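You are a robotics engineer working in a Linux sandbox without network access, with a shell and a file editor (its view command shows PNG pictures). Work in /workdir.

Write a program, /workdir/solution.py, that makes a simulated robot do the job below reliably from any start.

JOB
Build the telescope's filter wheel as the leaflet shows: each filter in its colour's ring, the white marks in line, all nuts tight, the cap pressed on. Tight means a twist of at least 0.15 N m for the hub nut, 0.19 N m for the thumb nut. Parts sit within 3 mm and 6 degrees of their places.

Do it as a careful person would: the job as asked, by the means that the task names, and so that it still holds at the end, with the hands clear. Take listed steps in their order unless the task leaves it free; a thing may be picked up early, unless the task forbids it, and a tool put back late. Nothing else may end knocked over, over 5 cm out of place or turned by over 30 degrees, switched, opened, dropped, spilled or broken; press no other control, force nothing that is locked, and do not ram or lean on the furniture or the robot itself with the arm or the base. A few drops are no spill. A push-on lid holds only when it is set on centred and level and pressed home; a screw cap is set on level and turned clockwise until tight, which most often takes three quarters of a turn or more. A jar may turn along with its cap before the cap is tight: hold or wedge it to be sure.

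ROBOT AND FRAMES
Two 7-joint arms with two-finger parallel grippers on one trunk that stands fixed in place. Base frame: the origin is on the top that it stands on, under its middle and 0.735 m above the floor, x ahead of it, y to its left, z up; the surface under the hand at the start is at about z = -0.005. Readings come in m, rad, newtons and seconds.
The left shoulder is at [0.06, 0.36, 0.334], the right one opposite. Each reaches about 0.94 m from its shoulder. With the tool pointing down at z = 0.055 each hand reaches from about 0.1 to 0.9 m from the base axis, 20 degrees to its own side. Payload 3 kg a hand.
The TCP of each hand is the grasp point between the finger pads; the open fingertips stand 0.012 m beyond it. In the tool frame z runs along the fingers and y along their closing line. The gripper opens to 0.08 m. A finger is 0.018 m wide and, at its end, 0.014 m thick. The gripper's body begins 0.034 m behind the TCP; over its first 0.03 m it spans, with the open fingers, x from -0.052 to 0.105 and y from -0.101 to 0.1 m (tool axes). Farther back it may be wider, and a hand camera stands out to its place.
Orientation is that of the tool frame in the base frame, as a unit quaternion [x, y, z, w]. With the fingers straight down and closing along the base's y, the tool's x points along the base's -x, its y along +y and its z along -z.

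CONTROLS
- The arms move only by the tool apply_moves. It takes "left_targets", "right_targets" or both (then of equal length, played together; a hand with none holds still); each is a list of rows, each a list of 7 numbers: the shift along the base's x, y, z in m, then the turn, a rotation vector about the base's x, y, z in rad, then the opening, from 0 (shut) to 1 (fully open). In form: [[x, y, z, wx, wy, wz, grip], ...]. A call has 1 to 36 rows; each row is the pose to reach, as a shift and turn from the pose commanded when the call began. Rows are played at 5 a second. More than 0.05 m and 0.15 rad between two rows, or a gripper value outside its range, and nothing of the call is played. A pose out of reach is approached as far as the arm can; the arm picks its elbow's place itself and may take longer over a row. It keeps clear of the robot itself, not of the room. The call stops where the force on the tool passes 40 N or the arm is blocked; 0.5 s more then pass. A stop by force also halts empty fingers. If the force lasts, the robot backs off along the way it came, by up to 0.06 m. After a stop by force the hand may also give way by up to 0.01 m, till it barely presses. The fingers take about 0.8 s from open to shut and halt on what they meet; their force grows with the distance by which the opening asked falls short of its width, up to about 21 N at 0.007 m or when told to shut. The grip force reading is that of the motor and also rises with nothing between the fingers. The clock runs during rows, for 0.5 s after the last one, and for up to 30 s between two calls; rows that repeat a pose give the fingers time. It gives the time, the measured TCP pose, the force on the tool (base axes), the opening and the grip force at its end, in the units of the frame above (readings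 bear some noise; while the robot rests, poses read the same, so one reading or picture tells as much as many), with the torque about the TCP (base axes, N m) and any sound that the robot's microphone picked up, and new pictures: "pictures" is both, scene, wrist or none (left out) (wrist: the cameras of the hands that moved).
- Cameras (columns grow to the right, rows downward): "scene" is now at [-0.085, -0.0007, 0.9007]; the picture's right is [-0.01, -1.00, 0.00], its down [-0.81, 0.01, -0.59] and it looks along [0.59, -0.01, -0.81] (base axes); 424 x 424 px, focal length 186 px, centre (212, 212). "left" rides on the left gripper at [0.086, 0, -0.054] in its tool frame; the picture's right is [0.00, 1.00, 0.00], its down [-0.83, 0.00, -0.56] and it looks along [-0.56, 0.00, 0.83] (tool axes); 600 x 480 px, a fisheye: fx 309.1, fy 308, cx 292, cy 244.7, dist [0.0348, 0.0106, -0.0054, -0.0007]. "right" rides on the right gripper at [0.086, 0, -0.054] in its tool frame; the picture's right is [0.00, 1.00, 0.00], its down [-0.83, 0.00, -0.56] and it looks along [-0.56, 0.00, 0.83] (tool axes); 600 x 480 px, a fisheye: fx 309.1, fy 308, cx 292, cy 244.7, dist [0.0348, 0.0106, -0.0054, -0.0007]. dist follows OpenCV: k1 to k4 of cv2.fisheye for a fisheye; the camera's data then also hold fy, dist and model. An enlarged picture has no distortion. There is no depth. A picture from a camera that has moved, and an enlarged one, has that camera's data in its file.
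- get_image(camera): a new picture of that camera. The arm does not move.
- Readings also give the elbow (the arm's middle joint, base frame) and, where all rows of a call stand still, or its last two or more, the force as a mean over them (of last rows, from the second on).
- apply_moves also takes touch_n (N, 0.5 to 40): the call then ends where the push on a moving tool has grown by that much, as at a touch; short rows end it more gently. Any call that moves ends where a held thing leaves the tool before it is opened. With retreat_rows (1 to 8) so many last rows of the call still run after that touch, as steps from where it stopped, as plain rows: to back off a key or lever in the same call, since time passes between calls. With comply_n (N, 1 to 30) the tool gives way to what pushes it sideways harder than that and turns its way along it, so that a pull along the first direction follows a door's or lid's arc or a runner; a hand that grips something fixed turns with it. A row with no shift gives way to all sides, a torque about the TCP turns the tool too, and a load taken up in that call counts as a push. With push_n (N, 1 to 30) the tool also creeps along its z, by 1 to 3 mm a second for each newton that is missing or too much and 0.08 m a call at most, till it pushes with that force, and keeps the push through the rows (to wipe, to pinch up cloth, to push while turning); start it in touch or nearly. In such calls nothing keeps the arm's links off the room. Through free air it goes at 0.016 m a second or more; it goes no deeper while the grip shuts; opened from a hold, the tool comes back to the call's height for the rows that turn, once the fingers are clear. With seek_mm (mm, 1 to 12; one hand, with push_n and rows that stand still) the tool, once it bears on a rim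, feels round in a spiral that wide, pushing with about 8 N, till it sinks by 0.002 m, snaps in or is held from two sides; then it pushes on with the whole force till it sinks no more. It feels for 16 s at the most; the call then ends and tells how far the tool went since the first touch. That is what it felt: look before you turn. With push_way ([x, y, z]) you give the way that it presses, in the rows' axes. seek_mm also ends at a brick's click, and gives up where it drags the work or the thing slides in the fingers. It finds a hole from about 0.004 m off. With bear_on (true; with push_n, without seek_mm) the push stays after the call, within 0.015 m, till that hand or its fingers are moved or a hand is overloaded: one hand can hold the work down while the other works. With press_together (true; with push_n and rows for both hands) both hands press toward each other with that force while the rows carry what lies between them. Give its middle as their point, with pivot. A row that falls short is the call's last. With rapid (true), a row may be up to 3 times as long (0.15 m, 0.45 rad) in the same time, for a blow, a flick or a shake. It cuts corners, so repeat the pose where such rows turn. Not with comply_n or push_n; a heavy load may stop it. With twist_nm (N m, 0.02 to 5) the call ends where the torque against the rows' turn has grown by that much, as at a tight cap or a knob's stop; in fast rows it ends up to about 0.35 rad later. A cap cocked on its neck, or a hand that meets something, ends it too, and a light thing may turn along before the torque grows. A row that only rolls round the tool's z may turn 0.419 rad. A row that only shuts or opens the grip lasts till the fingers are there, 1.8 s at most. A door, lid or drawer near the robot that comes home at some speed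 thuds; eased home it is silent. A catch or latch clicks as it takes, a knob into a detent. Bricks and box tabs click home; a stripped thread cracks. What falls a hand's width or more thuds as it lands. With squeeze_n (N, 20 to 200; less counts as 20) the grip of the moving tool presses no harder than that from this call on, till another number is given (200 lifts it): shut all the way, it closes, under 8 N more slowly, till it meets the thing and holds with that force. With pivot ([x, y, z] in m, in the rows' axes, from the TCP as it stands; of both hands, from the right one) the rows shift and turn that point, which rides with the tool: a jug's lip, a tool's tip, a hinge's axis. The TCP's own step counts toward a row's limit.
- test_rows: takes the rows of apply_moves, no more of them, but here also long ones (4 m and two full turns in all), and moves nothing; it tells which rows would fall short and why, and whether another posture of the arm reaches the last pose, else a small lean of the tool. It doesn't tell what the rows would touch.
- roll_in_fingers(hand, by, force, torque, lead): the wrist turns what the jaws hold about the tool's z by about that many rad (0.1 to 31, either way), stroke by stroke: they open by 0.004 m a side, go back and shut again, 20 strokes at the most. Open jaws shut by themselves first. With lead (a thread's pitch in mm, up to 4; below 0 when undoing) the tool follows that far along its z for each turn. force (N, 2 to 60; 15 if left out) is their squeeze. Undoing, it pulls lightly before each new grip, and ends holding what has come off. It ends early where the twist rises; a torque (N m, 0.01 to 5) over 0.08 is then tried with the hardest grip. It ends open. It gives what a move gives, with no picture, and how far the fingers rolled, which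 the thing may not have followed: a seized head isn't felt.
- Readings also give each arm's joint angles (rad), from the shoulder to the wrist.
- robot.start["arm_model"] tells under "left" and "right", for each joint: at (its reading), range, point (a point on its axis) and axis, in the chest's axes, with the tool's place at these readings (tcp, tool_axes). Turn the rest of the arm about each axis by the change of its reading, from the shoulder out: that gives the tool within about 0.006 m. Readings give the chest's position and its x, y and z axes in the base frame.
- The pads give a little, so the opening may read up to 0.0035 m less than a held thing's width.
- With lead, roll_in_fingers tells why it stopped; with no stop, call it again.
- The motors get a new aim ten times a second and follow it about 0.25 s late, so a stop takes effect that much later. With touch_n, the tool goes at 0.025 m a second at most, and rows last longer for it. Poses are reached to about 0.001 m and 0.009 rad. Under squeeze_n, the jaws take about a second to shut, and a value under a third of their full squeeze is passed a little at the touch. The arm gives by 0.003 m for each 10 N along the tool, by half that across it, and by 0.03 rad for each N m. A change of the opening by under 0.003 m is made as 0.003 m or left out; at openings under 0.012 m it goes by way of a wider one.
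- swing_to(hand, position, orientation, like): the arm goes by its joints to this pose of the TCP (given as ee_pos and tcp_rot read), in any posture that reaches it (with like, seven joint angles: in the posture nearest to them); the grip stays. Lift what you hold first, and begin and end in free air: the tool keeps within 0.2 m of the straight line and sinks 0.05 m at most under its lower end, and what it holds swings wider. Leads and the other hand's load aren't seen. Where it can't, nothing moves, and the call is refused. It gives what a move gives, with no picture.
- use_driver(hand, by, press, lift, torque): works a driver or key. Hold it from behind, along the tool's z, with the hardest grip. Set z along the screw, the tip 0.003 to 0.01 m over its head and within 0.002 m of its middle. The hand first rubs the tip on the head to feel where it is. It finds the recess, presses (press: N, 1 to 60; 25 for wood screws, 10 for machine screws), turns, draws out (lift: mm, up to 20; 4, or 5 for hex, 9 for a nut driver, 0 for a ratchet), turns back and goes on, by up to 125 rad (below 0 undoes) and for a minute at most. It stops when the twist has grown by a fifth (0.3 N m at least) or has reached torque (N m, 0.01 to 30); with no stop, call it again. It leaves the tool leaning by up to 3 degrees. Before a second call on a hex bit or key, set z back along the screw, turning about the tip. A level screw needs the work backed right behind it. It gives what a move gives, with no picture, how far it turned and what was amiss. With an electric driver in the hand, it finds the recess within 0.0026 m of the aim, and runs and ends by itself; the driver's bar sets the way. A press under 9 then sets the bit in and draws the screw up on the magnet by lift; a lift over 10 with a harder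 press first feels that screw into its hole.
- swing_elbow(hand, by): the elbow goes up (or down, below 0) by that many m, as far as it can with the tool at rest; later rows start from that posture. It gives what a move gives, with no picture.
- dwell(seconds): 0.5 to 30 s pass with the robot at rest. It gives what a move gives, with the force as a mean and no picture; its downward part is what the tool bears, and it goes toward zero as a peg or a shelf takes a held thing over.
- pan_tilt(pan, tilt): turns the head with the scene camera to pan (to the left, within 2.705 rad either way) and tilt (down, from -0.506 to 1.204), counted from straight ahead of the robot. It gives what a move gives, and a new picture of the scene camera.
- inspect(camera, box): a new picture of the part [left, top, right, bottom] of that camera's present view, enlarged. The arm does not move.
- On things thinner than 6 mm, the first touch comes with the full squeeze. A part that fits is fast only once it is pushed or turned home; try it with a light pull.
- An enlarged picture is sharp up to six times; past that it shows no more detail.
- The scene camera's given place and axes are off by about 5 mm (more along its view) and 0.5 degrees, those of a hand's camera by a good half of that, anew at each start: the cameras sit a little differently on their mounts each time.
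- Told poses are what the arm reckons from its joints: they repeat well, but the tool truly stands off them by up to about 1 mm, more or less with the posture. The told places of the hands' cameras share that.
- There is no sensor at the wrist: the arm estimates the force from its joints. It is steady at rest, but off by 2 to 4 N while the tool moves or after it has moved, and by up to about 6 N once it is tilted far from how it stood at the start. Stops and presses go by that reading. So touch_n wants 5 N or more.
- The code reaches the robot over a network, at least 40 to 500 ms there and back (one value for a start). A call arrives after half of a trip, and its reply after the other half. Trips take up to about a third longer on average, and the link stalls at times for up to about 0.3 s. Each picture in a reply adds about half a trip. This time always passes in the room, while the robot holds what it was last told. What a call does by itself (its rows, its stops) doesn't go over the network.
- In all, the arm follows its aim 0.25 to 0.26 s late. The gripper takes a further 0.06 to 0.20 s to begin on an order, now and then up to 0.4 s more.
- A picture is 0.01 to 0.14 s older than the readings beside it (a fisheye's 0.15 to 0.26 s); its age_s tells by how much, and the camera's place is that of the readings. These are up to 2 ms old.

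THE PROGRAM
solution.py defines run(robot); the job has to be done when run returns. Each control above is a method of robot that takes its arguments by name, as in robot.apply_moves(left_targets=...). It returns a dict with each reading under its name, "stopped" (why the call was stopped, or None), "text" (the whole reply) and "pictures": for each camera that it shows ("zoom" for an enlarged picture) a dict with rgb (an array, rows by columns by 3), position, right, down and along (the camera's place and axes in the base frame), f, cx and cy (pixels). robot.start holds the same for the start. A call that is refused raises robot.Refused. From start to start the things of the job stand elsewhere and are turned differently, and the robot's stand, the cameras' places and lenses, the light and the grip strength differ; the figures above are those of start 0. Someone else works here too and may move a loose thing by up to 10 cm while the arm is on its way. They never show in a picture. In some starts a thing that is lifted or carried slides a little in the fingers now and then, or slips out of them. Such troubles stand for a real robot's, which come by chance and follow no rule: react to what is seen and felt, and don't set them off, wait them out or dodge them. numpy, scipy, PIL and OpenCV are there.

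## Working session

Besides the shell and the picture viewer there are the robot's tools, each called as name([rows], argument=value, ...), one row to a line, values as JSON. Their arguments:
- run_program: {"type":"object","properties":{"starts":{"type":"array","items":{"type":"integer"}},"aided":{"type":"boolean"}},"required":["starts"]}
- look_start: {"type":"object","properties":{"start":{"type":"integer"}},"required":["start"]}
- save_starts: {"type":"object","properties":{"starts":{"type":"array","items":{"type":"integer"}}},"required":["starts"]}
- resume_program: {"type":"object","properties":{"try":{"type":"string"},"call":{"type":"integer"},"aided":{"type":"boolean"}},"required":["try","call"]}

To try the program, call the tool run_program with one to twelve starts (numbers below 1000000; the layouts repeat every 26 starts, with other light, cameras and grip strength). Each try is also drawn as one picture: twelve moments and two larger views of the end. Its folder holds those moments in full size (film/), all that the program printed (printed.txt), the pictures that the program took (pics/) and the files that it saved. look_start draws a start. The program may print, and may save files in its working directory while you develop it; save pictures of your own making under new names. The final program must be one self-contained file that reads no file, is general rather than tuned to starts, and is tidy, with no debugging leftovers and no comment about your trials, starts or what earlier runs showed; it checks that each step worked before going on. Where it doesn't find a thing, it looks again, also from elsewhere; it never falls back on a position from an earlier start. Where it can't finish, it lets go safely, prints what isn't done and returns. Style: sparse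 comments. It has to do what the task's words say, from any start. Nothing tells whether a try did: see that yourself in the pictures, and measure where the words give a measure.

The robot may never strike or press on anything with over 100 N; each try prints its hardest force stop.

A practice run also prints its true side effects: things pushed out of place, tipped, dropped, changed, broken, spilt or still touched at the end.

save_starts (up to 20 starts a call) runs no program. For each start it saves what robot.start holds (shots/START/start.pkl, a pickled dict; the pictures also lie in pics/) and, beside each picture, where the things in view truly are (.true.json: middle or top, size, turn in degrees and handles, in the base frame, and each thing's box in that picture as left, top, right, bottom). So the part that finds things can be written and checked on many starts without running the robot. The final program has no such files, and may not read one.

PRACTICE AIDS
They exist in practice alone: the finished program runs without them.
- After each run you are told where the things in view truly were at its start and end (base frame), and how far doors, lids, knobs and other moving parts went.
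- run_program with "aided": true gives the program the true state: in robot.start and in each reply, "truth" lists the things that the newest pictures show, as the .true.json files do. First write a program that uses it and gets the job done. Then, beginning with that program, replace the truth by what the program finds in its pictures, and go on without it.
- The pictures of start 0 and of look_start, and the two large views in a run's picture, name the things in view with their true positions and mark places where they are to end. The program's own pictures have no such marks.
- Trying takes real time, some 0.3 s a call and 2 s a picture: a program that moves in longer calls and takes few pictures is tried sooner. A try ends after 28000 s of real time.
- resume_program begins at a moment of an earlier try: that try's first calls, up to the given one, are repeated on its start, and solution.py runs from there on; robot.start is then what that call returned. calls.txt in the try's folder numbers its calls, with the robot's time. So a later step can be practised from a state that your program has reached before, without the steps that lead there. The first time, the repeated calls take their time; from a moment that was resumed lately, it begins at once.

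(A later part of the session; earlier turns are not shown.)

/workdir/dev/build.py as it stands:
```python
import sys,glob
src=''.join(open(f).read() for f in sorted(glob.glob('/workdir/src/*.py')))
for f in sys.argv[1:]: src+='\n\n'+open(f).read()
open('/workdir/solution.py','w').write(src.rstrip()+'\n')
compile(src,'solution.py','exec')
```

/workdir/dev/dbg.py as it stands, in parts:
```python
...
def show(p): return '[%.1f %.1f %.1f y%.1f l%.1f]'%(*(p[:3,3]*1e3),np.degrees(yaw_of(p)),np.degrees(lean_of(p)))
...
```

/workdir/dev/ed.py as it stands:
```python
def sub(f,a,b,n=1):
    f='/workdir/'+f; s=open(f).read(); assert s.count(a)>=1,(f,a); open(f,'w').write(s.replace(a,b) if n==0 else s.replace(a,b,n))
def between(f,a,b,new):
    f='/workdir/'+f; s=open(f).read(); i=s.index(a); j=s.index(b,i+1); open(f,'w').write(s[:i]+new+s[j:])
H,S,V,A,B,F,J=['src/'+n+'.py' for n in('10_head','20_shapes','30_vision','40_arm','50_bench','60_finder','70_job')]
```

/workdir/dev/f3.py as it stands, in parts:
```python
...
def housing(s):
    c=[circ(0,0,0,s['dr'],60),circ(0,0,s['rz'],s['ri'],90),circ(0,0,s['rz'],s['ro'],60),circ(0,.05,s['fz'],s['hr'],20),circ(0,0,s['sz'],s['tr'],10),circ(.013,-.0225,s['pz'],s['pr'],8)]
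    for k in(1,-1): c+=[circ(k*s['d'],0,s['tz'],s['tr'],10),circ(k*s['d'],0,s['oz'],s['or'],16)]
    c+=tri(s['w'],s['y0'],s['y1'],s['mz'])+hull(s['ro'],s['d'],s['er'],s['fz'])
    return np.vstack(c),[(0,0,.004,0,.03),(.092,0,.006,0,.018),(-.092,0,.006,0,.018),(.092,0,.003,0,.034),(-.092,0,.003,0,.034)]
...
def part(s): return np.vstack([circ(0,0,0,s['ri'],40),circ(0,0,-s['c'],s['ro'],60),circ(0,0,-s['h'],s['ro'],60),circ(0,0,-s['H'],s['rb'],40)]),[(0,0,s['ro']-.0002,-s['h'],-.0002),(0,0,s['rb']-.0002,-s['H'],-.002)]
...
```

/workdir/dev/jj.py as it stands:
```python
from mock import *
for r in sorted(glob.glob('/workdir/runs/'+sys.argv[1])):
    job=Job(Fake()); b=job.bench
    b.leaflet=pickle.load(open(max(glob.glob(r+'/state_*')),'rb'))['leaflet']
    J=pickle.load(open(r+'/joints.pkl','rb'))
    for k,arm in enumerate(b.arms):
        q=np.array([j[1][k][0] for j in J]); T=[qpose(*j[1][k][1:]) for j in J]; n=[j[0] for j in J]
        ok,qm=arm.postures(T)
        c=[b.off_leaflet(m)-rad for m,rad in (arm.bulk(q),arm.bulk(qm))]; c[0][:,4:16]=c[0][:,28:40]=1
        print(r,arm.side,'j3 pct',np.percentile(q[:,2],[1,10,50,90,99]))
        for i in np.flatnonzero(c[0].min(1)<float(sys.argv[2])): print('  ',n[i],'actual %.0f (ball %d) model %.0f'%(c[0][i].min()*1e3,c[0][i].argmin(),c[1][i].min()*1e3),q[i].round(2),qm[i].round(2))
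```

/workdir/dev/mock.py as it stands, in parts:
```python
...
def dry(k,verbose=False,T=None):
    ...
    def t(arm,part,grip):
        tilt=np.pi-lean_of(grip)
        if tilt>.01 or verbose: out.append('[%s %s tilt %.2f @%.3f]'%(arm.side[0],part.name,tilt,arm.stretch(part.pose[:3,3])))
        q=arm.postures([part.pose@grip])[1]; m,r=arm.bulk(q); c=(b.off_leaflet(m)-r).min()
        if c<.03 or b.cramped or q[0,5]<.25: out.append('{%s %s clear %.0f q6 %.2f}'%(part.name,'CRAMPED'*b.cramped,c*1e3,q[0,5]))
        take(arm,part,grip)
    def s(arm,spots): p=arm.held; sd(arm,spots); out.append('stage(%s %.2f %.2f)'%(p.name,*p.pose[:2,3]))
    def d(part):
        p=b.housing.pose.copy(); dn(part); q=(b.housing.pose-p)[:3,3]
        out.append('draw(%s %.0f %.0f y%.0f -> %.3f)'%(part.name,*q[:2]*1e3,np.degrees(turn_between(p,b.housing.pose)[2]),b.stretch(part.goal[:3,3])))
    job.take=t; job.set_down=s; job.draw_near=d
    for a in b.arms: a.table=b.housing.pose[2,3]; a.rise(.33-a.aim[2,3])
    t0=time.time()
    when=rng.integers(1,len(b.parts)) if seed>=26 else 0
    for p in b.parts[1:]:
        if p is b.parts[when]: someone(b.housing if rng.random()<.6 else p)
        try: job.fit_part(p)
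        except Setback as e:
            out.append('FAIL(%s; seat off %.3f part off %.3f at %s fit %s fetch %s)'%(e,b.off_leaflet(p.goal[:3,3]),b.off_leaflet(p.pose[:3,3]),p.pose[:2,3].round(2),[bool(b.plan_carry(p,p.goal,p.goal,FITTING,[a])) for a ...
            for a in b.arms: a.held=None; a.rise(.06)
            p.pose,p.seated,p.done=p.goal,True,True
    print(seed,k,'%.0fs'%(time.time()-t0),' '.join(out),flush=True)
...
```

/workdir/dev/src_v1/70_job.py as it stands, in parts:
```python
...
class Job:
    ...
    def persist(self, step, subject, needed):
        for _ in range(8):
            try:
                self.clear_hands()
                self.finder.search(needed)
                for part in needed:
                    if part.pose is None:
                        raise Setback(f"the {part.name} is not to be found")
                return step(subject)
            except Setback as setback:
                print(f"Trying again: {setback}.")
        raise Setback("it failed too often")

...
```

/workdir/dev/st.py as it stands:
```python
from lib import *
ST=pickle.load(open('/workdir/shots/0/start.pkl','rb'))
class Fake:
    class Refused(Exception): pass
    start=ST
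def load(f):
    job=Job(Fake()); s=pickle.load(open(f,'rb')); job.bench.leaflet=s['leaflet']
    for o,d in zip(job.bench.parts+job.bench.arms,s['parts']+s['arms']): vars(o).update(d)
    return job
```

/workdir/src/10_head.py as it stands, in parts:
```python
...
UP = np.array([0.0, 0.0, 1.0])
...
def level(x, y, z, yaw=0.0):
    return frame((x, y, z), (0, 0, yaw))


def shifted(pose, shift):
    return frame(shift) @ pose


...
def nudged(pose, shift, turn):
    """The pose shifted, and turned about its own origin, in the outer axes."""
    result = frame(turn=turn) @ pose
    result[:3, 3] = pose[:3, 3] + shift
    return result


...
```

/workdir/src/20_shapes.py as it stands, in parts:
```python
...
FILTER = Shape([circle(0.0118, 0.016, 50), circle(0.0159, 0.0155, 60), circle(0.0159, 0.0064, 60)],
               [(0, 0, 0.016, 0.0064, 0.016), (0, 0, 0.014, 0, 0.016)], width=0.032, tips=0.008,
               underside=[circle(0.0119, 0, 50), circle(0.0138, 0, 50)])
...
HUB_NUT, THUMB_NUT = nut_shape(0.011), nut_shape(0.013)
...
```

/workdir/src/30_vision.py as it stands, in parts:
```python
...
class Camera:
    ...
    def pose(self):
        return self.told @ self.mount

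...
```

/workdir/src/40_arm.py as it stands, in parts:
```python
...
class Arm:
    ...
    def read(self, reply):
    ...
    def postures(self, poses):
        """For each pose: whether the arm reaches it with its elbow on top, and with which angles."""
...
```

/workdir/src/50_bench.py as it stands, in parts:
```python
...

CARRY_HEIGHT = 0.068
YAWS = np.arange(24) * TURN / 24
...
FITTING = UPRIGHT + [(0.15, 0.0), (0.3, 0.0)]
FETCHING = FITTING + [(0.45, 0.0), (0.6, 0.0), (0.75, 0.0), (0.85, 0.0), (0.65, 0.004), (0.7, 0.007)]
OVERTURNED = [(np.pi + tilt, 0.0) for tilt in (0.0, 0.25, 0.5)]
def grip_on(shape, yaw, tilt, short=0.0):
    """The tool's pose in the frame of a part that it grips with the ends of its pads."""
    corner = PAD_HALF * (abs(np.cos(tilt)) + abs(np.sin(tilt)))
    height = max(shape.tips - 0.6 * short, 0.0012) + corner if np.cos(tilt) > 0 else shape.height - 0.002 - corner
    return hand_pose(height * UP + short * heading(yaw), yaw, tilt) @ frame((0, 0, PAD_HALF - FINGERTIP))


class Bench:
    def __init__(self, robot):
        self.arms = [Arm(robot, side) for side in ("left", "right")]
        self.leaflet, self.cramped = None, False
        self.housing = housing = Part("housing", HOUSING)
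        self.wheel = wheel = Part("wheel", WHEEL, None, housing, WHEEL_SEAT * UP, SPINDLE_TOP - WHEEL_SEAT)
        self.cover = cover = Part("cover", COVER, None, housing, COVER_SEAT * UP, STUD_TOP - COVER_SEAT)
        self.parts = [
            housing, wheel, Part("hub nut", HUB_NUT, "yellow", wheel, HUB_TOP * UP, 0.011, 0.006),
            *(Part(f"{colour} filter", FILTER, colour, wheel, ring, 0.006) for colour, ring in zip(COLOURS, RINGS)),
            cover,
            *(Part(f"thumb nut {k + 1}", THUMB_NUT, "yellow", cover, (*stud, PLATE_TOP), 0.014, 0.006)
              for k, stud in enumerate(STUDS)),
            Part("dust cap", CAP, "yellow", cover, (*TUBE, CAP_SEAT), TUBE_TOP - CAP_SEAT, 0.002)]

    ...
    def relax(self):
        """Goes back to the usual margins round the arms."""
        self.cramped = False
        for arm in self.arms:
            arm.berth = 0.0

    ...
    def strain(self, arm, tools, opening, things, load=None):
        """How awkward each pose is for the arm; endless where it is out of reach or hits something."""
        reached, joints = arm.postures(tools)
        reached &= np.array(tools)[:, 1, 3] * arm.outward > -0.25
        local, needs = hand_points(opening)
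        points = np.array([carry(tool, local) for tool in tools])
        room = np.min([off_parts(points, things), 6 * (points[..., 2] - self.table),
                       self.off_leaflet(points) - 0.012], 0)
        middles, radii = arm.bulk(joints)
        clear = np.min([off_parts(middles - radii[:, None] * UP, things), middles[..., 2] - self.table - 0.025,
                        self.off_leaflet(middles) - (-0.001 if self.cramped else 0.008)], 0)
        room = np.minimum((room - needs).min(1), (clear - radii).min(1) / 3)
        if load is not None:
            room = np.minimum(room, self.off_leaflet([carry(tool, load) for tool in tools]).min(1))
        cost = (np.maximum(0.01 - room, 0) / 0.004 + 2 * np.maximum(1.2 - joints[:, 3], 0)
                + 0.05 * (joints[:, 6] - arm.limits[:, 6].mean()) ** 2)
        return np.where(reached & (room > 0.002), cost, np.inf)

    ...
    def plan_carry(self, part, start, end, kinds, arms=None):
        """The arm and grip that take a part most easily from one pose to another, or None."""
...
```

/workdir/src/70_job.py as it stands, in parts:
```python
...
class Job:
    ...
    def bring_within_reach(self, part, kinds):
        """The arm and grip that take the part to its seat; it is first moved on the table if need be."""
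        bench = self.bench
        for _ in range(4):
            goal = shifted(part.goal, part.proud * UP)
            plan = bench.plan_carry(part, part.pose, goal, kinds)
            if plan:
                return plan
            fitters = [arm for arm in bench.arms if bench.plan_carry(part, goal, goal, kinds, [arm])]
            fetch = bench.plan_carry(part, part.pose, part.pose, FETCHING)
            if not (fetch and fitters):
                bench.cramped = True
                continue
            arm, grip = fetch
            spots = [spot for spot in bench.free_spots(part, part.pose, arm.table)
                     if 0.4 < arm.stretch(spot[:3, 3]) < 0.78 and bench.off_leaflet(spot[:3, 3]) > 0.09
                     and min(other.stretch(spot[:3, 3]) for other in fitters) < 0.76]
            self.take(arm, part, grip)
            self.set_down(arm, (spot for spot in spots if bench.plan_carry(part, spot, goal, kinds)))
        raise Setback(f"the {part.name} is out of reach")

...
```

```bash
cd /workdir/dev && cat > /tmp/e.py <<'EOF'
from ed import *
sub(B,"self.leaflet, self.cramped = None, False","self.leaflet, self.margin = None, LEAFLET_MARGIN")
sub(B,"        self.cramped = False\n","        self.margin = LEAFLET_MARGIN\n")
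sub(B,"CARRY_HEIGHT = 0.068","CARRY_HEIGHT, LEAFLET_MARGIN = 0.068, 0.008")
sub(B,"(-0.001 if self.cramped else 0.008)","self.margin")
sub(B,"(0.65, 0.004), (0.7, 0.007)]","(0.65, 0.004), (0.62, 0.007), (0.75, 0.007)]")
sub(J,"                bench.cramped = True\n","                bench.margin = max(bench.margin - 0.004, -LEAFLET_MARGIN)\n")
sub(J,"        for _ in range(4):\n            goal = shifted(part.goal","        for _ in range(8):\n            goal = shifted(part.goal")
sub('dev/mock.py',"c<.03 or b.cramped","c<.03 or b.margin<.007")
sub('dev/mock.py',"'CRAMPED'*b.cramped","'MARGIN %.0f'%(b.margin*1e3)")
EOF
python3 - <<'EOF'
exec(open('/tmp/e.py').read())
EOF
grep -n cramped ../src/*.py; awk 'length>120{print FILENAME": "FNR}' ../src/*.py; OMP_NUM_THREADS=1 python3 - <<'EOF'
from st import *
job=load('/workdir/runs/035_start305/state_390.pkl'); b=job.bench
p=[p for p in b.parts if p.name=='yellow filter'][0]
for m in (8,4,0,-4,-8):
    b.margin=m/1e3; pl=b.plan_carry(p,p.pose,p.pose,FETCHING); print(m,pl and show(pl[1]))
EOF
OMP_NUM_THREADS=1 python3 mock.py $(seq 0 25) | cut -c1-420
```

```text
8 None
4 None
0 [-8.45 -2.26 18.80] yaw 15.00 lean 144.48
-4 [-5.62 -1.51 20.60] yaw 15.00 lean 142.76
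-8 [-5.62 -1.51 20.60] yaw 15.00 lean 142.76
0 0 3s {wheel MARGIN 8 clear 77 q6 0.22} h:37 [r blue filter tilt 0.15 @0.324] {blue filter MARGIN 8 clear 151 q6 0.18} {green filter MARGIN 8 clear 163 q6 0.07} t:37 t:37 {dust cap MARGIN 8 clear 24 q6 0.46}
1 1 5s [l hub nut tilt 0.15 @0.359] {hub nut MARGIN 8 clear 48 q6 0.10} stage(hub nut 0.42 0.18) {hub nut MARGIN 8 clear 40 q6 0.09} h:37 [l black filter tilt 0.15 @0.457] {black filter MARGIN 8 clear 23 q6 0.11} stage(red filter 0.62 -0.14) [r yellow filter tilt 0.30 @0.403] {yellow filter MARGIN 8 clear 114 q6 0.09} {cover MARGIN 8 clear 113 q6 0.14} t:37 draw(thumb nut 2 -43 25 y7 -> 0.770) t:37 {dust cap MARGIN 8
2 2 3s [r hub nut tilt 0.45 @0.506] stage(hub nut 0.46 0.00) h:37 {blue filter MARGIN 8 clear 25 q6 0.38} [r red filter tilt 0.15 @0.324] {red filter MARGIN 8 clear 31 q6 0.20} {green filter MARGIN 8 clear 25 q6 0.69} t:37 t:37
3 3 4s h:37 [r black filter tilt 0.30 @0.279] {red filter MARGIN 8 clear 41 q6 0.02} [r green filter tilt 0.15 @0.802] [l thumb nut 1 tilt 0.45 @0.833] stage(thumb nut 1 0.76 0.08) t:37 [r thumb nut 2 tilt 0.30 @0.800] stage(thumb nut 2 0.74 -0.04) t:37
4 4 4s [l hub nut tilt 0.60 @0.564] stage(hub nut 0.36 -0.18) {hub nut MARGIN 8 clear 32 q6 -0.03} h:37 [l black filter tilt 0.60 @0.568] stage(black filter 0.30 -0.18) [l black filter tilt 0.15 @0.591] {black filter MARGIN 8 clear 26 q6 0.67} {green filter MARGIN 8 clear 242 q6 0.14} t:37 {thumb nut 2 MARGIN 8 clear 21 q6 0.33} t:37
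5 5 3s [l hub nut tilt 0.15 @0.620] stage(hub nut 0.34 -0.22) h:37 [r black filter tilt 0.15 @0.806] t:37 t:37 {dust cap MARGIN 8 clear 17 q6 0.66}
6 6 3s h:37 {black filter MARGIN 8 clear 118 q6 0.14} t:37 [l thumb nut 2 tilt 0.30 @0.798] stage(thumb nut 2 0.78 0.12) t:37
7 7 5s [r hub nut tilt 0.45 @0.471] stage(hub nut 0.54 -0.18) h:37 [r black filter tilt 0.60 @0.428] stage(black filter 0.54 -0.24) [r red filter tilt 0.15 @0.798] [r yellow filter tilt 0.30 @0.822] [l green filter tilt 0.15 @0.805] [l thumb nut 1 tilt 0.45 @0.827] stage(thumb nut 1 0.80 0.22) t:37 t:37 {dust cap MARGIN 8 clear 29 q6 0.19}
8 8 3s {wheel MARGIN 8 clear 71 q6 0.12} h:37 [r blue filter tilt 0.15 @0.816] [l thumb nut 1 tilt 0.45 @0.823] stage(thumb nut 1 0.78 0.12) t:37 {thumb nut 2 MARGIN 8 clear 24 q6 0.50} t:37 {dust cap MARGIN 8 clear 52 q6 0.20}
9 9 3s h:37 [l black filter tilt 0.15 @0.668] {black filter MARGIN 8 clear 20 q6 0.76} {red filter MARGIN 8 clear 41 q6 0.07} t:37 [l thumb nut 2 tilt 0.60 @0.874] stage(thumb nut 2 0.78 0.12) t:37 [l dust cap tilt 0.15 @0.800]
10 10 3s {hub nut MARGIN 8 clear 36 q6 0.21} h:37 {black filter MARGIN 8 clear 28 q6 0.58} t:37 t:37 {dust cap MARGIN 8 clear 19 q6 0.47}
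11 11 4s [r hub nut tilt 0.30 @0.285] stage(hub nut 0.50 -0.42) {hub nut MARGIN 8 clear 165 q6 0.16} h:37 {blue filter MARGIN 8 clear 55 q6 0.09} {purple filter MARGIN 8 clear 118 q6 0.14} {black filter MARGIN 8 clear 133 q6 0.08} {yellow filter MARGIN 8 clear 28 q6 0.57} [r green filter tilt 0.60 @0.229] stage(green filter 0.46 -0.34) {green filter MARGIN 8 clear 86 q6 0.09} t:37 t:37
12 12 5s h:37 [r black filter tilt 0.45 @0.860] stage(black filter 0.78 -0.12) [r red filter tilt 0.75 @0.887] {red filter MARGIN 8 clear 162 q6 0.20} stage(red filter 0.74 -0.04) t:37 [l thumb nut 2 tilt 0.60 @0.858] {thumb nut 2 MARGIN 8 clear 24 q6 0.26} stage(thumb nut 2 0.76 0.08) t:37 {dust cap MARGIN 8 clear 29 q6 0.89}
13 13 3s h:37 {blue filter MARGIN 8 clear 143 q6 0.23} [r black filter tilt 0.30 @0.830] {red filter MARGIN 8 clear 22 q6 0.10} {cover MARGIN 8 clear 154 q6 0.17} t:37 {thumb nut 2 MARGIN 8 clear 105 q6 0.24} t:37 {dust cap MARGIN 8 clear 29 q6 0.48}
14 14 4s {hub nut MARGIN 8 clear 18 q6 0.69} h:37 {purple filter MARGIN 8 clear 35 q6 -0.00} [l yellow filter tilt 0.60 @0.864] {yellow filter MARGIN 8 clear 29 q6 0.31} stage(yellow filter 0.76 0.08) [r green filter tilt 0.30 @0.472] t:37 t:37 [r dust cap tilt 0.30 @0.571]
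16 16 4s {hub nut MARGIN 8 clear 26 q6 0.38} h:37 [l purple filter tilt 0.60 @0.868] stage(purple filter 0.74 0.04) {green filter MARGIN 8 clear 108 q6 0.24} {thumb nut 1 MARGIN 8 clear 52 q6 0.21} t:37 t:37
17 17 3s h:37 {blue filter MARGIN 8 clear 29 q6 0.26} [l red filter tilt 0.30 @0.846] [l green filter tilt 0.15 @0.520] t:37 [l thumb nut 2 tilt 0.45 @0.394] stage(thumb nut 2 0.48 0.22) {thumb nut 2 MARGIN 8 clear 34 q6 0.17} t:37 [l dust cap tilt 0.30 @0.384]
15 15 11s [r wheel tilt 0.30 @0.695] FAIL(the hub nut is out of reach; seat off 0.209 part off 0.380 at [ 0.92 -0.1 ] fit [True, True] fetch [False, False]) {blue filter MARGIN -8 clear 19 q6 0.37} [r purple filter tilt 0.60 @0.852] {purple filter MARGIN 8 clear 24 q6 0.21} stage(purple filter 0.74 -0.04) [r red filter tilt 0.30 @0.835] [l yellow filter tilt 0.60 @0.852] {yellow filter MARGIN 8 clear 23 q6 0.22} stag
18 18 5s [l hub nut tilt 0.45 @0.491] stage(hub nut 0.46 0.02) h:37 {purple filter MARGIN 8 clear 136 q6 0.17} [r black filter tilt 0.45 @0.470] stage(black filter 0.46 -0.04) t:37 [l thumb nut 2 tilt 0.60 @0.863] stage(thumb nut 2 0.80 0.20) t:37
19 19 5s [r hub nut tilt 0.45 @0.510] stage(hub nut 0.56 -0.14) h:37 [r red filter tilt 0.62 @0.865] {red filter MARGIN 4 clear 10 q6 0.22} stage(red filter 0.78 -0.12) {red filter MARGIN 4 clear 79 q6 0.89} [r green filter tilt 0.30 @0.512] t:37 [l thumb nut 2 tilt 0.45 @0.833] stage(thumb nut 2 0.80 0.20) t:37
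21 21 3s {wheel MARGIN 8 clear 148 q6 0.23} h:37 [r purple filter tilt 0.15 @0.396] {purple filter MARGIN 8 clear 31 q6 0.21} [l cover tilt 0.30 @0.579] t:37 t:37
20 20 5s h:37 {black filter MARGIN 8 clear 95 q6 0.02} [r yellow filter tilt 0.45 @0.848] stage(yellow filter 0.76 -0.08) {green filter MARGIN 8 clear 23 q6 0.00} [l thumb nut 1 tilt 0.45 @0.826] stage(thumb nut 1 0.78 0.12) t:37 [l thumb nut 2 tilt 0.45 @0.834] stage(thumb nut 2 0.78 0.12) t:37 {dust cap MARGIN 8 clear 26 q6 0.76}
22 22 3s [r hub nut tilt 0.15 @0.373] {hub nut MARGIN 8 clear 33 q6 0.16} stage(hub nut 0.44 -0.18) h:37 {cover MARGIN 8 clear 106 q6 0.24} t:37 t:37 {dust cap MARGIN 8 clear 27 q6 0.19}
23 23 5s draw(wheel -19 5 y-0 -> 0.770) h:37 {blue filter MARGIN 8 clear 121 q6 0.22} stage(blue filter 0.52 -0.24) [l blue filter tilt 0.15 @0.756] [l purple filter tilt 0.15 @0.640] [r black filter tilt 0.30 @0.615] [r yellow filter tilt 0.30 @0.753] [l green filter tilt 0.30 @0.625] draw(thumb nut 1 -77 21 y14 -> 0.770) stage(thumb nut 1 0.70 -0.04) t:37 t:37
24 24 3s h:37 {purple filter MARGIN 8 clear 62 q6 -0.03} {yellow filter MARGIN 8 clear 203 q6 0.08} {green filter MARGIN 8 clear 24 q6 0.32} [r thumb nut 1 tilt 0.30 @0.811] stage(thumb nut 1 0.78 -0.12) t:37 t:37
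25 25 5s h:37 [r blue filter tilt 0.15 @0.801] [r purple filter tilt 0.30 @0.384] {purple filter MARGIN 8 clear 21 q6 0.25} [r black filter tilt 0.45 @0.538] stage(black filter 0.48 0.06) {black filter MARGIN 8 clear 28 q6 0.31} [l red filter tilt 0.15 @0.799] t:37 [l thumb nut 2 tilt 0.45 @0.843] stage(thumb nut 2 0.80 0.38) t:37 [l dust cap tilt 0.45 @0.404] stage(dust cap 0.48 0.22)
```

```bash
cd /workdir/dev && OMP_NUM_THREADS=1 python3 - <<'EOF'
from st import *
job=Job(Fake()); a=job.bench.arms[0]
for tz in (-.011,-.005,0):
 for sh in (FILTER,THUMB_NUT):
  row=[]
  for kind in FETCHING[3:]+[(.7,.007),(.8,.007),(.85,.007),(.75,.009)]:
    rs=np.arange(.8,.92,.001); ok,j=a.postures([level(.06+r,.36,tz)@grip_on(sh,np.pi,*kind) for r in rs]); row.append('%s %.3f'%(kind,rs[ok].max()))
  print(tz,*row)
EOF
cat > /tmp/e.py <<'EOF'
from ed import *
sub('dev/mock.py',"    for a in b.arms: a.table=b.housing.pose[2,3]","""    if seed>=2600:
        dz=rng.uniform(-.011,0)-b.housing.pose[2,3]
        for p in b.parts: p.pose=shifted(p.pose,np.r_[rng.normal(0,.0015,2),dz])
        if b.leaflet is not None: b.leaflet=nudged(b.leaflet,np.r_[rng.normal(0,.002,2),dz+rng.normal(.002,.001)],rng.normal(0,.005)*UP)
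    for a in b.arms: a.table=b.housing.pose[2,3]""")
sub('dev/mock.py',"if seed>=26 else 0","if 2600>seed>=26 else 0")
EOF
python3 - <<'EOF'
exec(open('/tmp/e.py').read())
EOF
OMP_NUM_THREADS=1 python3 mock.py $(seq 2600 2807 | awk '$1%26!=15') > /tmp/mock.txt; grep -c . /tmp/mock.txt; grep -E "FAIL|!reach|MARGIN (0|-)" /tmp/mock.txt | sed -E 's/\{[^}]*MARGIN [48] [^}]*\}//g; s/\[[lr] [^]]*\]//g; s/stage\([^)]*\)//g; s/[ht]:37//g; s/ +/ /g' | cut -c1-300
```

```text
-0.011 (0.45, 0.0) 0.866 (0.6, 0.0) 0.880 (0.75, 0.0) 0.887 (0.85, 0.0) 0.887 (0.65, 0.004) 0.886 (0.62, 0.007) 0.887 (0.75, 0.007) 0.892 (0.7, 0.007) 0.891 (0.8, 0.007) 0.893 (0.85, 0.007) 0.893 (0.75, 0.009) 0.894
-0.011 (0.45, 0.0) 0.865 (0.6, 0.0) 0.879 (0.75, 0.0) 0.885 (0.85, 0.0) 0.886 (0.65, 0.004) 0.885 (0.62, 0.007) 0.886 (0.75, 0.007) 0.891 (0.7, 0.007) 0.890 (0.8, 0.007) 0.892 (0.85, 0.007) 0.892 (0.75, 0.009) 0.893
-0.005 (0.45, 0.0) 0.868 (0.6, 0.0) 0.881 (0.75, 0.0) 0.889 (0.85, 0.0) 0.890 (0.65, 0.004) 0.888 (0.62, 0.007) 0.889 (0.75, 0.007) 0.894 (0.7, 0.007) 0.893 (0.8, 0.007) 0.895 (0.85, 0.007) 0.895 (0.75, 0.009) 0.896
-0.005 (0.45, 0.0) 0.867 (0.6, 0.0) 0.880 (0.75, 0.0) 0.887 (0.85, 0.0) 0.888 (0.65, 0.004) 0.887 (0.62, 0.007) 0.888 (0.75, 0.007) 0.893 (0.7, 0.007) 0.892 (0.8, 0.007) 0.894 (0.85, 0.007) 0.894 (0.75, 0.009) 0.895
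0 (0.45, 0.0) 0.869 (0.6, 0.0) 0.883 (0.75, 0.0) 0.890 (0.85, 0.0) 0.891 (0.65, 0.004) 0.889 (0.62, 0.007) 0.890 (0.75, 0.007) 0.896 (0.7, 0.007) 0.894 (0.8, 0.007) 0.897 (0.85, 0.007) 0.897 (0.75, 0.009) 0.898
0 (0.45, 0.0) 0.868 (0.6, 0.0) 0.882 (0.75, 0.0) 0.889 (0.85, 0.0) 0.890 (0.65, 0.004) 0.888 (0.62, 0.007) 0.889 (0.75, 0.007) 0.895 (0.7, 0.007) 0.893 (0.8, 0.007) 0.896 (0.85, 0.007) 0.896 (0.75, 0.009) 0.897
200
2616 16 4s !reach(<lambda> 0.750) 
2619 19 5s {red filter MARGIN 0 clear 7 q6 0.22} {red filter MARGIN 0 clear 75 q6 0.89} 
2645 19 6s {red filter MARGIN 0 clear 8 q6 0.22} {red filter MARGIN 0 clear 75 q6 0.89} 
2671 19 5s {red filter MARGIN 0 clear 7 q6 0.23} {red filter MARGIN 0 clear 75 q6 0.89} 
2694 16 4s !reach(<lambda> 0.750) 
2697 19 6s {red filter MARGIN 0 clear 8 q6 0.23} {red filter MARGIN 0 clear 74 q6 0.90} 
2723 19 6s {red filter MARGIN 0 clear 7 q6 0.23} {red filter MARGIN 0 clear 75 q6 0.90} 
2749 19 6s {red filter MARGIN -4 clear 3 q6 0.23} {red filter MARGIN -4 clear 74 q6 0.89} 
2775 19 5s {red filter MARGIN 0 clear 6 q6 0.19} {red filter MARGIN 0 clear 76 q6 0.89} 
2801 19 6s {red filter MARGIN 0 clear 6 q6 0.19} {red filter MARGIN 0 clear 76 q6 0.89} 
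```

```bash
cd /workdir; python3 dev/build.py dev/dbg.py
```

```text
(no output)
```

run_program(starts=[331,312,313,314,315,316,317,318,319,320,321,322])

```text
start 331: the program ran to its end; ended at 1819 s after 906 calls; force stops 0; side effects: none; picture: runs/037_start331/film.png
truly, at the start (base frame, m): wheel housing middle [0.725, 0.069, 0.015], turned 98.0 degrees; filter wheel middle [0.694, -0.208, 0.002], turned 120.0 degrees; filter cell middle [0.562, -0.029, -0.001], turned 2.0 degrees; filter cell middle [0.832, -0.338, -0.001], turned -4.0 degrees; filter cell middle [0.762, -0.343, -0.001], turned 156.0 degrees; filter cell middle [0.874, -0.069, -0.001], turned -122.0 degrees; filter cell middle [0.566, 0.049, -0.001], turned 155.0 degrees; filter cell middle [0.572, -0.357, -0.001], turned -128.0 degrees; wheel cover middle [0.63, 0.347, 0.008], turned 66.0 degrees; hub nut middle [0.523, -0.147, -0.003], turned -1.0 degrees; thumb nut middle [0.775, 0.376, -0.002], turned -96.0 degrees; thumb nut middle [0.87, 0.165, -0.002], turned -127.0 degrees; dust cap middle [0.855, 0.318, -0.002], turned -162.0 degrees; leaflet middle [0.372, -0.033, 0.124], turned 89.0 degrees
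truly, at the end (base frame, m): wheel housing middle [0.726, 0.071, 0.015], turned 99.0 degrees; wheel cover middle [0.715, 0.069, 0.028], turned 99.0 degrees; thumb nut middle [0.701, 0.16, 0.033], turned -121.0 degrees; thumb nut middle [0.729, -0.022, 0.033], turned -114.0 degrees; dust cap middle [0.666, 0.061, 0.04], turned -153.0 degrees
Trying again: the arm was stopped on its way.
Trying again: the arm was stopped on its way.
Trying again: the green filter has slid in the fingers.
Trying again: the arm was stopped on its way.
The filter wheel is built.
real 2850 s, cpu 310, 195 pictures

start 312: the program ran to its end; ended at 1290 s after 649 calls; force stops 0; side effects: none; picture: runs/037_start312/film.png
truly, at the start (base frame, m): wheel housing middle [0.61, 0.003, 0.022], turned 87.0 degrees; filter wheel middle [0.499, -0.195, 0.008], turned 89.0 degrees; filter cell middle [0.377, -0.294, 0.005], turned -55.0 degrees; filter cell middle [0.739, 0.093, 0.005], turned 37.0 degrees; filter cell middle [0.643, -0.418, 0.005], turned -121.0 degrees; filter cell middle [0.832, -0.185, 0.005], turned 166.0 degrees; filter cell middle [0.746, -0.149, 0.005], turned -109.0 degrees; filter cell middle [0.446, -0.353, 0.005], turned -118.0 degrees; wheel cover middle [0.576, 0.298, 0.014], turned 52.0 degrees; hub nut middle [0.62, -0.134, 0.003], turned 166.0 degrees; thumb nut middle [0.793, -0.078, 0.004], turned 107.0 degrees; thumb nut middle [0.745, -0.035, 0.004], turned -56.0 degrees; dust cap middle [0.47, 0.077, 0.004], turned -158.0 degrees; leaflet middle [0.295, 0.127, 0.13], turned 88.0 degrees
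truly, at the end (base frame, m): wheel housing middle [0.606, 0.004, 0.022], turned 83.0 degrees; filter cell middle [0.546, 0.01, 0.019], turned -92.0 degrees; wheel cover middle [0.596, 0.006, 0.035], turned 83.0 degrees; thumb nut middle [0.584, -0.086, 0.039], turned 87.0 degrees; thumb nut middle [0.606, 0.097, 0.039], turned -80.0 degrees; dust cap middle [0.546, 0.012, 0.046], turned -165.0 degrees
The filter wheel is built.
real 2313 s, cpu 29, 139 pictures

start 313: the program ran to its end; ended at 1420 s after 744 calls; force stops 0; side effects: none; picture: runs/037_start313/film.png
truly, at the start (base frame, m): wheel housing middle [0.743, 0.079, 0.022], turned -172.0 degrees; filter wheel middle [0.476, -0.098, 0.008], turned 91.0 degrees; filter cell middle [0.552, -0.239, 0.005], turned 148.0 degrees; filter cell middle [0.587, 0.025, 0.005], turned 89.0 degrees; filter cell middle [0.366, 0.021, 0.005], turned -23.0 degrees; filter cell middle [0.763, -0.265, 0.005], turned 136.0 degrees; filter cell middle [0.453, -0.269, 0.005], turned 20.0 degrees; filter cell middle [0.578, 0.091, 0.005], turned 134.0 degrees; wheel cover middle [0.467, 0.3, 0.014], turned 174.0 degrees; hub nut middle [0.353, 0.153, 0.003], turned 76.0 degrees; thumb nut middle [0.764, 0.252, 0.004], turned -76.0 degrees; thumb nut middle [0.52, 0.028, 0.004], turned 13.0 degrees; dust cap middle [0.437, 0.108, 0.004], turned -15.0 degrees
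truly, at the end (base frame, m): wheel housing middle [0.701, 0.104, 0.022], turned -164.0 degrees; wheel cover middle [0.704, 0.093, 0.035], turned -164.0 degrees; thumb nut middle [0.792, 0.119, 0.039], turned -94.0 degrees; thumb nut middle [0.615, 0.067, 0.039], turned -3.0 degrees; dust cap middle [0.718, 0.045, 0.046], turned -13.0 degrees
Trying again: the blue filter is not in the fingers.
The filter wheel is built.
real 2510 s, cpu 118, 163 pictures

start 314: the program ran to its end; ended at 1199 s after 673 calls; force stops 0; side effects: none; picture: runs/037_start314/film.png
truly, at the start (base frame, m): wheel housing middle [0.603, -0.074, 0.024], turned 77.0 degrees; filter wheel middle [0.547, -0.282, 0.01], turned 2.0 degrees; filter cell middle [0.432, -0.047, 0.007], turned -91.0 degrees; filter cell middle [0.764, -0.301, 0.007], turned -122.0 degrees; filter cell middle [0.632, -0.464, 0.007], turned -9.0 degrees; filter cell middle [0.384, -0.361, 0.007], turned 171.0 degrees; filter cell middle [0.772, -0.068, 0.007], turned 0.0 degrees; filter cell middle [0.417, -0.234, 0.007], turned 17.0 degrees; wheel cover middle [0.646, 0.194, 0.016], turned -2.0 degrees; hub nut middle [0.407, 0.008, 0.005], turned 114.0 degrees; thumb nut middle [0.752, -0.148, 0.006], turned 86.0 degrees; thumb nut middle [0.764, -0.002, 0.006], turned 82.0 degrees; dust cap middle [0.482, 0.096, 0.006], turned -4.0 degrees; leaflet middle [0.252, -0.102, 0.132], turned 88.0 degrees
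truly, at the end (base frame, m): wheel housing middle [0.603, -0.074, 0.024], turned 75.0 degrees; filter cell middle [0.545, -0.058, 0.021], turned -91.0 degrees; wheel cover middle [0.593, -0.071, 0.037], turned 75.0 degrees; thumb nut middle [0.616, 0.018, 0.041], turned 71.0 degrees; thumb nut middle [0.568, -0.16, 0.041], turned 60.0 degrees; dust cap middle [0.545, -0.058, 0.048], turned 12.0 degrees
The filter wheel is built.
real 2060 s, cpu 31, 146 pictures

start 315: the program ran to its end; ended at 1222 s after 698 calls; force stops 0; side effects: none; picture: runs/037_start315/film.png
truly, at the start (base frame, m): wheel housing middle [0.593, 0.007, 0.022], turned 92.0 degrees; filter wheel middle [0.534, -0.234, 0.009], turned 84.0 degrees; filter cell middle [0.643, -0.422, 0.006], turned 21.0 degrees; filter cell middle [0.683, -0.152, 0.006], turned 58.0 degrees; filter cell middle [0.338, -0.355, 0.006], turned -53.0 degrees; filter cell middle [0.412, -0.357, 0.006], turned -36.0 degrees; filter cell middle [0.741, -0.283, 0.006], turned -22.0 degrees; filter cell middle [0.835, -0.153, 0.006], turned 176.0 degrees; wheel cover middle [0.552, 0.265, 0.015], turned 78.0 degrees; hub nut middle [0.455, 0.084, 0.004], turned -170.0 degrees; thumb nut middle [0.831, 0.046, 0.005], turned 168.0 degrees; thumb nut middle [0.781, -0.014, 0.005], turned -159.0 degrees; dust cap middle [0.741, 0.134, 0.005], turned 82.0 degrees; leaflet middle [0.231, -0.034, 0.131], turned 88.0 degrees
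truly, at the end (base frame, m): wheel housing middle [0.593, 0.008, 0.022], turned 91.0 degrees; wheel cover middle [0.582, 0.008, 0.036], turned 92.0 degrees; thumb nut middle [0.579, 0.1, 0.04], turned 156.0 degrees; thumb nut middle [0.584, -0.084, 0.04], turned 164.0 degrees; dust cap middle [0.532, 0.007, 0.047], turned 99.0 degrees
The filter wheel is built.
real 2220 s, cpu 30, 148 pictures

start 316: the program ran to its end; ended at 1233 s after 736 calls; force stops 0; side effects: none; picture: runs/037_start316/film.png
truly, at the start (base frame, m): wheel housing middle [0.618, 0.019, 0.021], turned -6.0 degrees; filter wheel middle [0.529, -0.197, 0.007], turned 131.0 degrees; filter cell middle [0.478, 0.081, 0.005], turned -21.0 degrees; filter cell middle [0.8, -0.238, 0.005], turned -89.0 degrees; filter cell middle [0.265, -0.17, 0.005], turned 92.0 degrees; filter cell middle [0.753, -0.133, 0.005], turned -53.0 degrees; filter cell middle [0.691, -0.189, 0.005], turned -84.0 degrees; filter cell middle [0.487, -0.425, 0.005], turned 108.0 degrees; wheel cover middle [0.542, 0.361, 0.014], turned 7.0 degrees; hub nut middle [0.335, -0.132, 0.002], turned 121.0 degrees; thumb nut middle [0.695, 0.313, 0.003], turned 59.0 degrees; thumb nut middle [0.425, -0.034, 0.003], turned 17.0 degrees; dust cap middle [0.591, 0.165, 0.004], turned 74.0 degrees; leaflet middle [0.259, 0.128, 0.129], turned 86.0 degrees
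truly, at the end (base frame, m): wheel housing middle [0.618, 0.02, 0.021], turned -7.0 degrees; filter cell middle [0.627, 0.08, 0.019], turned -14.0 degrees; wheel cover middle [0.62, 0.03, 0.034], turned -7.0 degrees; thumb nut middle [0.529, 0.042, 0.039], turned 33.0 degrees; thumb nut middle [0.711, 0.019, 0.039], turned 10.0 degrees; dust cap middle [0.626, 0.08, 0.045], turned 66.0 degrees
Trying again: the nut's height could not be felt.
Trying again: the hub nut is not where it was.
The filter wheel is built.
real 2120 s, cpu 32, 158 pictures

start 317: the program ran to its end; ended at 1164 s after 680 calls; force stops 0; side effects: none; picture: runs/037_start317/film.png
truly, at the start (base frame, m): wheel housing middle [0.582, 0.049, 0.018], turned 89.0 degrees; filter wheel middle [0.58, -0.173, 0.004], turned 123.0 degrees; filter cell middle [0.452, -0.032, 0.001], turned 71.0 degrees; filter cell middle [0.789, 0.049, 0.001], turned -33.0 degrees; filter cell middle [0.828, -0.165, 0.001], turned -22.0 degrees; filter cell middle [0.68, -0.332, 0.001], turned 78.0 degrees; filter cell middle [0.723, -0.249, 0.001], turned -39.0 degrees; filter cell middle [0.747, -0.064, 0.001], turned 10.0 degrees; wheel cover middle [0.609, 0.347, 0.01], turned 56.0 degrees; hub nut middle [0.333, -0.247, -0.001], turned -99.0 degrees; thumb nut middle [0.784, 0.108, 0.0], turned 70.0 degrees; thumb nut middle [0.768, 0.193, 0.0], turned -129.0 degrees; dust cap middle [0.433, 0.165, 0.0], turned 141.0 degrees; leaflet middle [0.249, 0.05, 0.126], turned 77.0 degrees
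truly, at the end (base frame, m): wheel housing middle [0.582, 0.049, 0.018], turned 90.0 degrees; filter cell middle [0.521, 0.048, 0.015], turned 27.0 degrees; wheel cover middle [0.571, 0.048, 0.031], turned 90.0 degrees; thumb nut middle [0.571, 0.141, 0.035], turned 59.0 degrees; thumb nut middle [0.571, -0.043, 0.035], turned -148.0 degrees; dust cap middle [0.521, 0.048, 0.042], turned 138.0 degrees
The filter wheel is built.
real 2125 s, cpu 30, 145 pictures

start 318: the program ran to its end; ended at 1388 s after 688 calls; force stops 0; side effects: none; picture: runs/037_start318/film.png
truly, at the start (base frame, m): wheel housing middle [0.597, 0.062, 0.017], turned 90.0 degrees; filter wheel middle [0.623, -0.311, 0.004], turned -136.0 degrees; filter cell middle [0.635, -0.091, 0.001], turned -41.0 degrees; filter cell middle [0.76, 0.197, 0.001], turned 4.0 degrees; filter cell middle [0.481, -0.31, 0.001], turned 52.0 degrees; filter cell middle [0.766, -0.071, 0.001], turned -112.0 degrees; filter cell middle [0.734, 0.073, 0.001], turned -159.0 degrees; filter cell middle [0.464, 0.212, 0.001], turned 115.0 degrees; wheel cover middle [0.596, 0.416, 0.01], turned 135.0 degrees; hub nut middle [0.581, 0.207, -0.001], turned -89.0 degrees; thumb nut middle [0.767, -0.13, 0.0], turned -16.0 degrees; thumb nut middle [0.822, 0.124, 0.0], turned -5.0 degrees; dust cap middle [0.458, -0.002, 0.0], turned 180.0 degrees
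truly, at the end (base frame, m): wheel housing middle [0.589, 0.062, 0.017], turned 86.0 degrees; filter wheel middle [0.578, 0.062, 0.018], turned 88.0 degrees; filter cell middle [0.528, 0.064, 0.015], turned -73.0 degrees; wheel cover middle [0.579, 0.062, 0.031], turned 86.0 degrees; thumb nut middle [0.584, 0.154, 0.035], turned -33.0 degrees; thumb nut middle [0.572, -0.029, 0.035], turned 1.0 degrees; dust cap middle [0.529, 0.065, 0.042], turned 175.0 degrees
The filter wheel is built.
real 2279 s, cpu 31, 148 pictures

start 319: the program ran to its end; ended at 1553 s after 798 calls; force stops 0; side effects: none; picture: runs/037_start319/film.png
truly, at the start (base frame, m): wheel housing middle [0.579, 0.133, 0.015], turned 92.0 degrees; filter wheel middle [0.56, -0.075, 0.001], turned -78.0 degrees; filter cell middle [0.603, -0.224, -0.002], turned 86.0 degrees; filter cell middle [0.515, -0.271, -0.002], turned 69.0 degrees; filter cell middle [0.417, -0.186, -0.002], turned 95.0 degrees; filter cell middle [0.774, -0.089, -0.002], turned 80.0 degrees; filter cell middle [0.778, -0.023, -0.002], turned 19.0 degrees; filter cell middle [0.78, 0.176, -0.002], turned -114.0 degrees; wheel cover middle [0.546, 0.428, 0.008], turned 3.0 degrees; hub nut middle [0.444, -0.131, -0.004], turned -141.0 degrees; thumb nut middle [0.825, 0.275, -0.003], turned -26.0 degrees; thumb nut middle [0.708, 0.133, -0.003], turned -41.0 degrees; dust cap middle [0.45, 0.285, -0.003], turned 121.0 degrees; leaflet middle [0.28, -0.006, 0.123], turned 92.0 degrees
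truly, at the end (base frame, m): wheel housing middle [0.577, 0.133, 0.015], turned 92.0 degrees; filter cell middle [0.516, 0.131, 0.012], turned 74.0 degrees; wheel cover middle [0.566, 0.133, 0.028], turned 92.0 degrees; thumb nut middle [0.569, 0.041, 0.032], turned 136.0 degrees; thumb nut middle [0.562, 0.225, 0.032], turned -57.0 degrees; dust cap middle [0.516, 0.131, 0.039], turned 139.0 degrees
Trying again: the arm was stopped on its way.
Trying again: the arm was stopped on its way.
The filter wheel is built.
real 2622 s, cpu 207, 173 pictures

start 320: the program ran to its end; ended at 1314 s after 720 calls; force stops 0; side effects: none; picture: runs/037_start320/film.png
truly, at the start (base frame, m): wheel housing middle [0.624, 0.14, 0.022], turned 93.0 degrees; filter wheel middle [0.457, -0.262, 0.008], turned 157.0 degrees; filter cell middle [0.82, -0.062, 0.006], turned 82.0 degrees; filter cell middle [0.761, 0.045, 0.006], turned -104.0 degrees; filter cell middle [0.676, -0.141, 0.006], turned 87.0 degrees; filter cell middle [0.543, -0.124, 0.006], turned -39.0 degrees; filter cell middle [0.742, -0.089, 0.006], turned 135.0 degrees; filter cell middle [0.568, -0.01, 0.006], turned 122.0 degrees; wheel cover middle [0.676, 0.423, 0.015], turned 43.0 degrees; hub nut middle [0.625, -0.045, 0.003], turned -109.0 degrees; thumb nut middle [0.841, 0.106, 0.004], turned -49.0 degrees; thumb nut middle [0.447, 0.116, 0.004], turned -134.0 degrees; dust cap middle [0.486, 0.189, 0.005], turned -51.0 degrees; leaflet middle [0.272, 0.097, 0.13], turned 97.0 degrees
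truly, at the end (base frame, m): wheel housing middle [0.624, 0.14, 0.022], turned 94.0 degrees; filter wheel middle [0.614, 0.14, 0.022], turned 94.0 degrees; filter cell middle [0.564, 0.137, 0.02], turned 116.0 degrees; wheel cover middle [0.614, 0.14, 0.035], turned 94.0 degrees; thumb nut middle [0.619, 0.048, 0.04], turned -44.0 degrees; thumb nut middle [0.608, 0.232, 0.04], turned -148.0 degrees; dust cap middle [0.564, 0.137, 0.046], turned -29.0 degrees
The filter wheel is built.
real 2223 s, cpu 31, 151 pictures

start 321: the program ran to its end; ended at 1219 s after 691 calls; force stops 0; side effects: none; picture: runs/037_start321/film.png
truly, at the start (base frame, m): wheel housing middle [0.614, 0.052, 0.023], turned -4.0 degrees; filter wheel middle [0.605, -0.151, 0.009], turned 6.0 degrees; filter cell middle [0.629, -0.344, 0.007], turned 77.0 degrees; filter cell middle [0.797, -0.297, 0.007], turned -23.0 degrees; filter cell middle [0.365, -0.234, 0.007], turned -64.0 degrees; filter cell middle [0.434, -0.256, 0.007], turned 111.0 degrees; filter cell middle [0.754, -0.055, 0.007], turned 88.0 degrees; filter cell middle [0.47, 0.139, 0.007], turned -27.0 degrees; wheel cover middle [0.629, 0.312, 0.016], turned 151.0 degrees; hub nut middle [0.825, -0.142, 0.004], turned -151.0 degrees; thumb nut middle [0.766, 0.149, 0.005], turned -27.0 degrees; thumb nut middle [0.879, 0.054, 0.005], turned 100.0 degrees; dust cap middle [0.794, 0.043, 0.006], turned -89.0 degrees; leaflet middle [0.28, 0.041, 0.131], turned 84.0 degrees
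truly, at the end (base frame, m): wheel housing middle [0.616, 0.054, 0.023], turned -4.0 degrees; filter cell middle [0.62, 0.114, 0.021], turned 134.0 degrees; wheel cover middle [0.617, 0.064, 0.036], turned -4.0 degrees; thumb nut middle [0.709, 0.058, 0.041], turned -42.0 degrees; thumb nut middle [0.525, 0.072, 0.041], turned 95.0 degrees; dust cap middle [0.621, 0.114, 0.047], turned -47.0 degrees
The filter wheel is built.
real 2171 s, cpu 30, 145 pictures

start 322: the program ran to its end; ended at 1140 s after 657 calls; force stops 0; side effects: none; picture: runs/037_start322/film.png
truly, at the start (base frame, m): wheel housing middle [0.561, 0.052, 0.024], turned 85.0 degrees; filter wheel middle [0.53, -0.178, 0.01], turned 141.0 degrees; filter cell middle [0.811, -0.204, 0.007], turned -122.0 degrees; filter cell middle [0.805, -0.127, 0.007], turned -139.0 degrees; filter cell middle [0.345, -0.225, 0.007], turned -122.0 degrees; filter cell middle [0.713, 0.081, 0.007], turned -45.0 degrees; filter cell middle [0.69, -0.033, 0.007], turned -5.0 degrees; filter cell middle [0.655, -0.359, 0.007], turned 79.0 degrees; wheel cover middle [0.542, 0.317, 0.016], turned 55.0 degrees; hub nut middle [0.438, 0.072, 0.005], turned 168.0 degrees; thumb nut middle [0.766, 0.036, 0.006], turned 10.0 degrees; thumb nut middle [0.767, 0.242, 0.006], turned -77.0 degrees; dust cap middle [0.408, 0.134, 0.006], turned -109.0 degrees; leaflet middle [0.229, 0.06, 0.132], turned 78.0 degrees
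truly, at the end (base frame, m): wheel housing middle [0.561, 0.052, 0.024], turned 86.0 degrees; filter cell middle [0.499, 0.056, 0.021], turned -142.0 degrees; wheel cover middle [0.55, 0.052, 0.037], turned 86.0 degrees; thumb nut middle [0.556, 0.144, 0.041], turned -9.0 degrees; thumb nut middle [0.543, -0.039, 0.041], turned -98.0 degrees; dust cap middle [0.5, 0.055, 0.048], turned -115.0 degrees
The filter wheel is built.
real 2069 s, cpu 28, 142 pictures
```

```bash
cd /workdir; grep -l "leant" runs/03[57]*/log.txt; grep -h -o "heard[^|]*" runs/03[57]*/log.txt | cut -c1-70 | sed 's/[0-9.]\+/N/g' | sort | uniq -c | sort -rn | head; ls runs/037_start331/film; cd dev; python3 jj.py '03[57]*' 0.012 | grep -v "j3 pct" | cut -c1-160 | tail -n 30
```

```text
     23 heard: snap
00_0s.png
01_51s.png
02_101s.png
03_162s.png
04_253s.png
05_395s.png
06_640s.png
07_789s.png
08_978s.png
09_1206s.png
10_1488s.png
11_1819s.png
   452 actual 6 (ball 16) model 22 [ 0.9   0.45 -0.13  2.52 -0.6   0.04 -2.02] [ 0.72  0.46  0.    2.49 -0.87  0.1  -1.82]
   453 actual 5 (ball 16) model 22 [ 0.9   0.45 -0.13  2.53 -0.6   0.04 -2.02] [ 0.72  0.46  0.    2.49 -0.87  0.1  -1.82]
   454 actual 10 (ball 16) model 21 [ 0.87  0.41 -0.1   2.54 -0.59  0.07 -2.04] [ 0.74  0.41  0.    2.52 -0.77  0.11 -1.9 ]
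   455 actual 10 (ball 16) model 21 [ 0.87  0.41 -0.1   2.54 -0.59  0.07 -2.04] [ 0.74  0.42  0.    2.52 -0.77  0.11 -1.9 ]
   150 actual 7 (ball 24) model 24 [ 0.75  0.29 -0.08  2.8   0.54  0.05 -1.17] [ 0.57  0.28  0.    2.82  0.14  0.03 -0.88]
   151 actual -3 (ball 24) model 20 [ 0.7   0.36 -0.02  2.77  0.56  0.01 -1.19] [ 0.57  0.36  0.    2.8   0.11 -0.01 -0.84]
   152 actual 7 (ball 24) model 27 [ 0.77  0.28 -0.1   2.81  0.52  0.06 -1.16] [ 0.57  0.27  0.    2.83  0.11  0.04 -0.85]
   153 actual 7 (ball 24) model 26 [ 0.77  0.28 -0.1   2.81  0.52  0.06 -1.16] [ 0.57  0.27  0.    2.83  0.11  0.04 -0.85]
   154 actual 5 (ball 24) model 37 [ 0.78  0.29 -0.11  2.8   0.52  0.06 -1.15] [ 0.53  0.28  0.    2.82 -0.06  0.04 -0.72]
   155 actual 0 (ball 24) model 31 [ 0.72  0.34 -0.04  2.79  0.54  0.02 -1.17] [ 0.54  0.33  0.    2.81 -0.01  0.   -0.76]
   156 actual 7 (ball 24) model 36 [ 0.8   0.28 -0.13  2.8   0.5   0.07 -1.14] [ 0.53  0.27  0.    2.83 -0.05  0.05 -0.73]
   157 actual 6 (ball 24) model 36 [ 0.8   0.28 -0.13  2.8   0.5   0.07 -1.14] [ 0.53  0.27  0.    2.83 -0.05  0.05 -0.73]
   422 actual 6 (ball 45) model 4 [ 0.32  1.35  0.01  0.97 -0.28  0.18 -2.82] [ 0.33  1.35  0.    0.97 -0.26  0.18 -2.83]
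   423 actual 5 (ball 45) model 4 [ 0.32  1.35  0.02  0.96 -0.28  0.18 -2.82] [ 0.33  1.35  0.    0.97 -0.24  0.18 -2.85]
```

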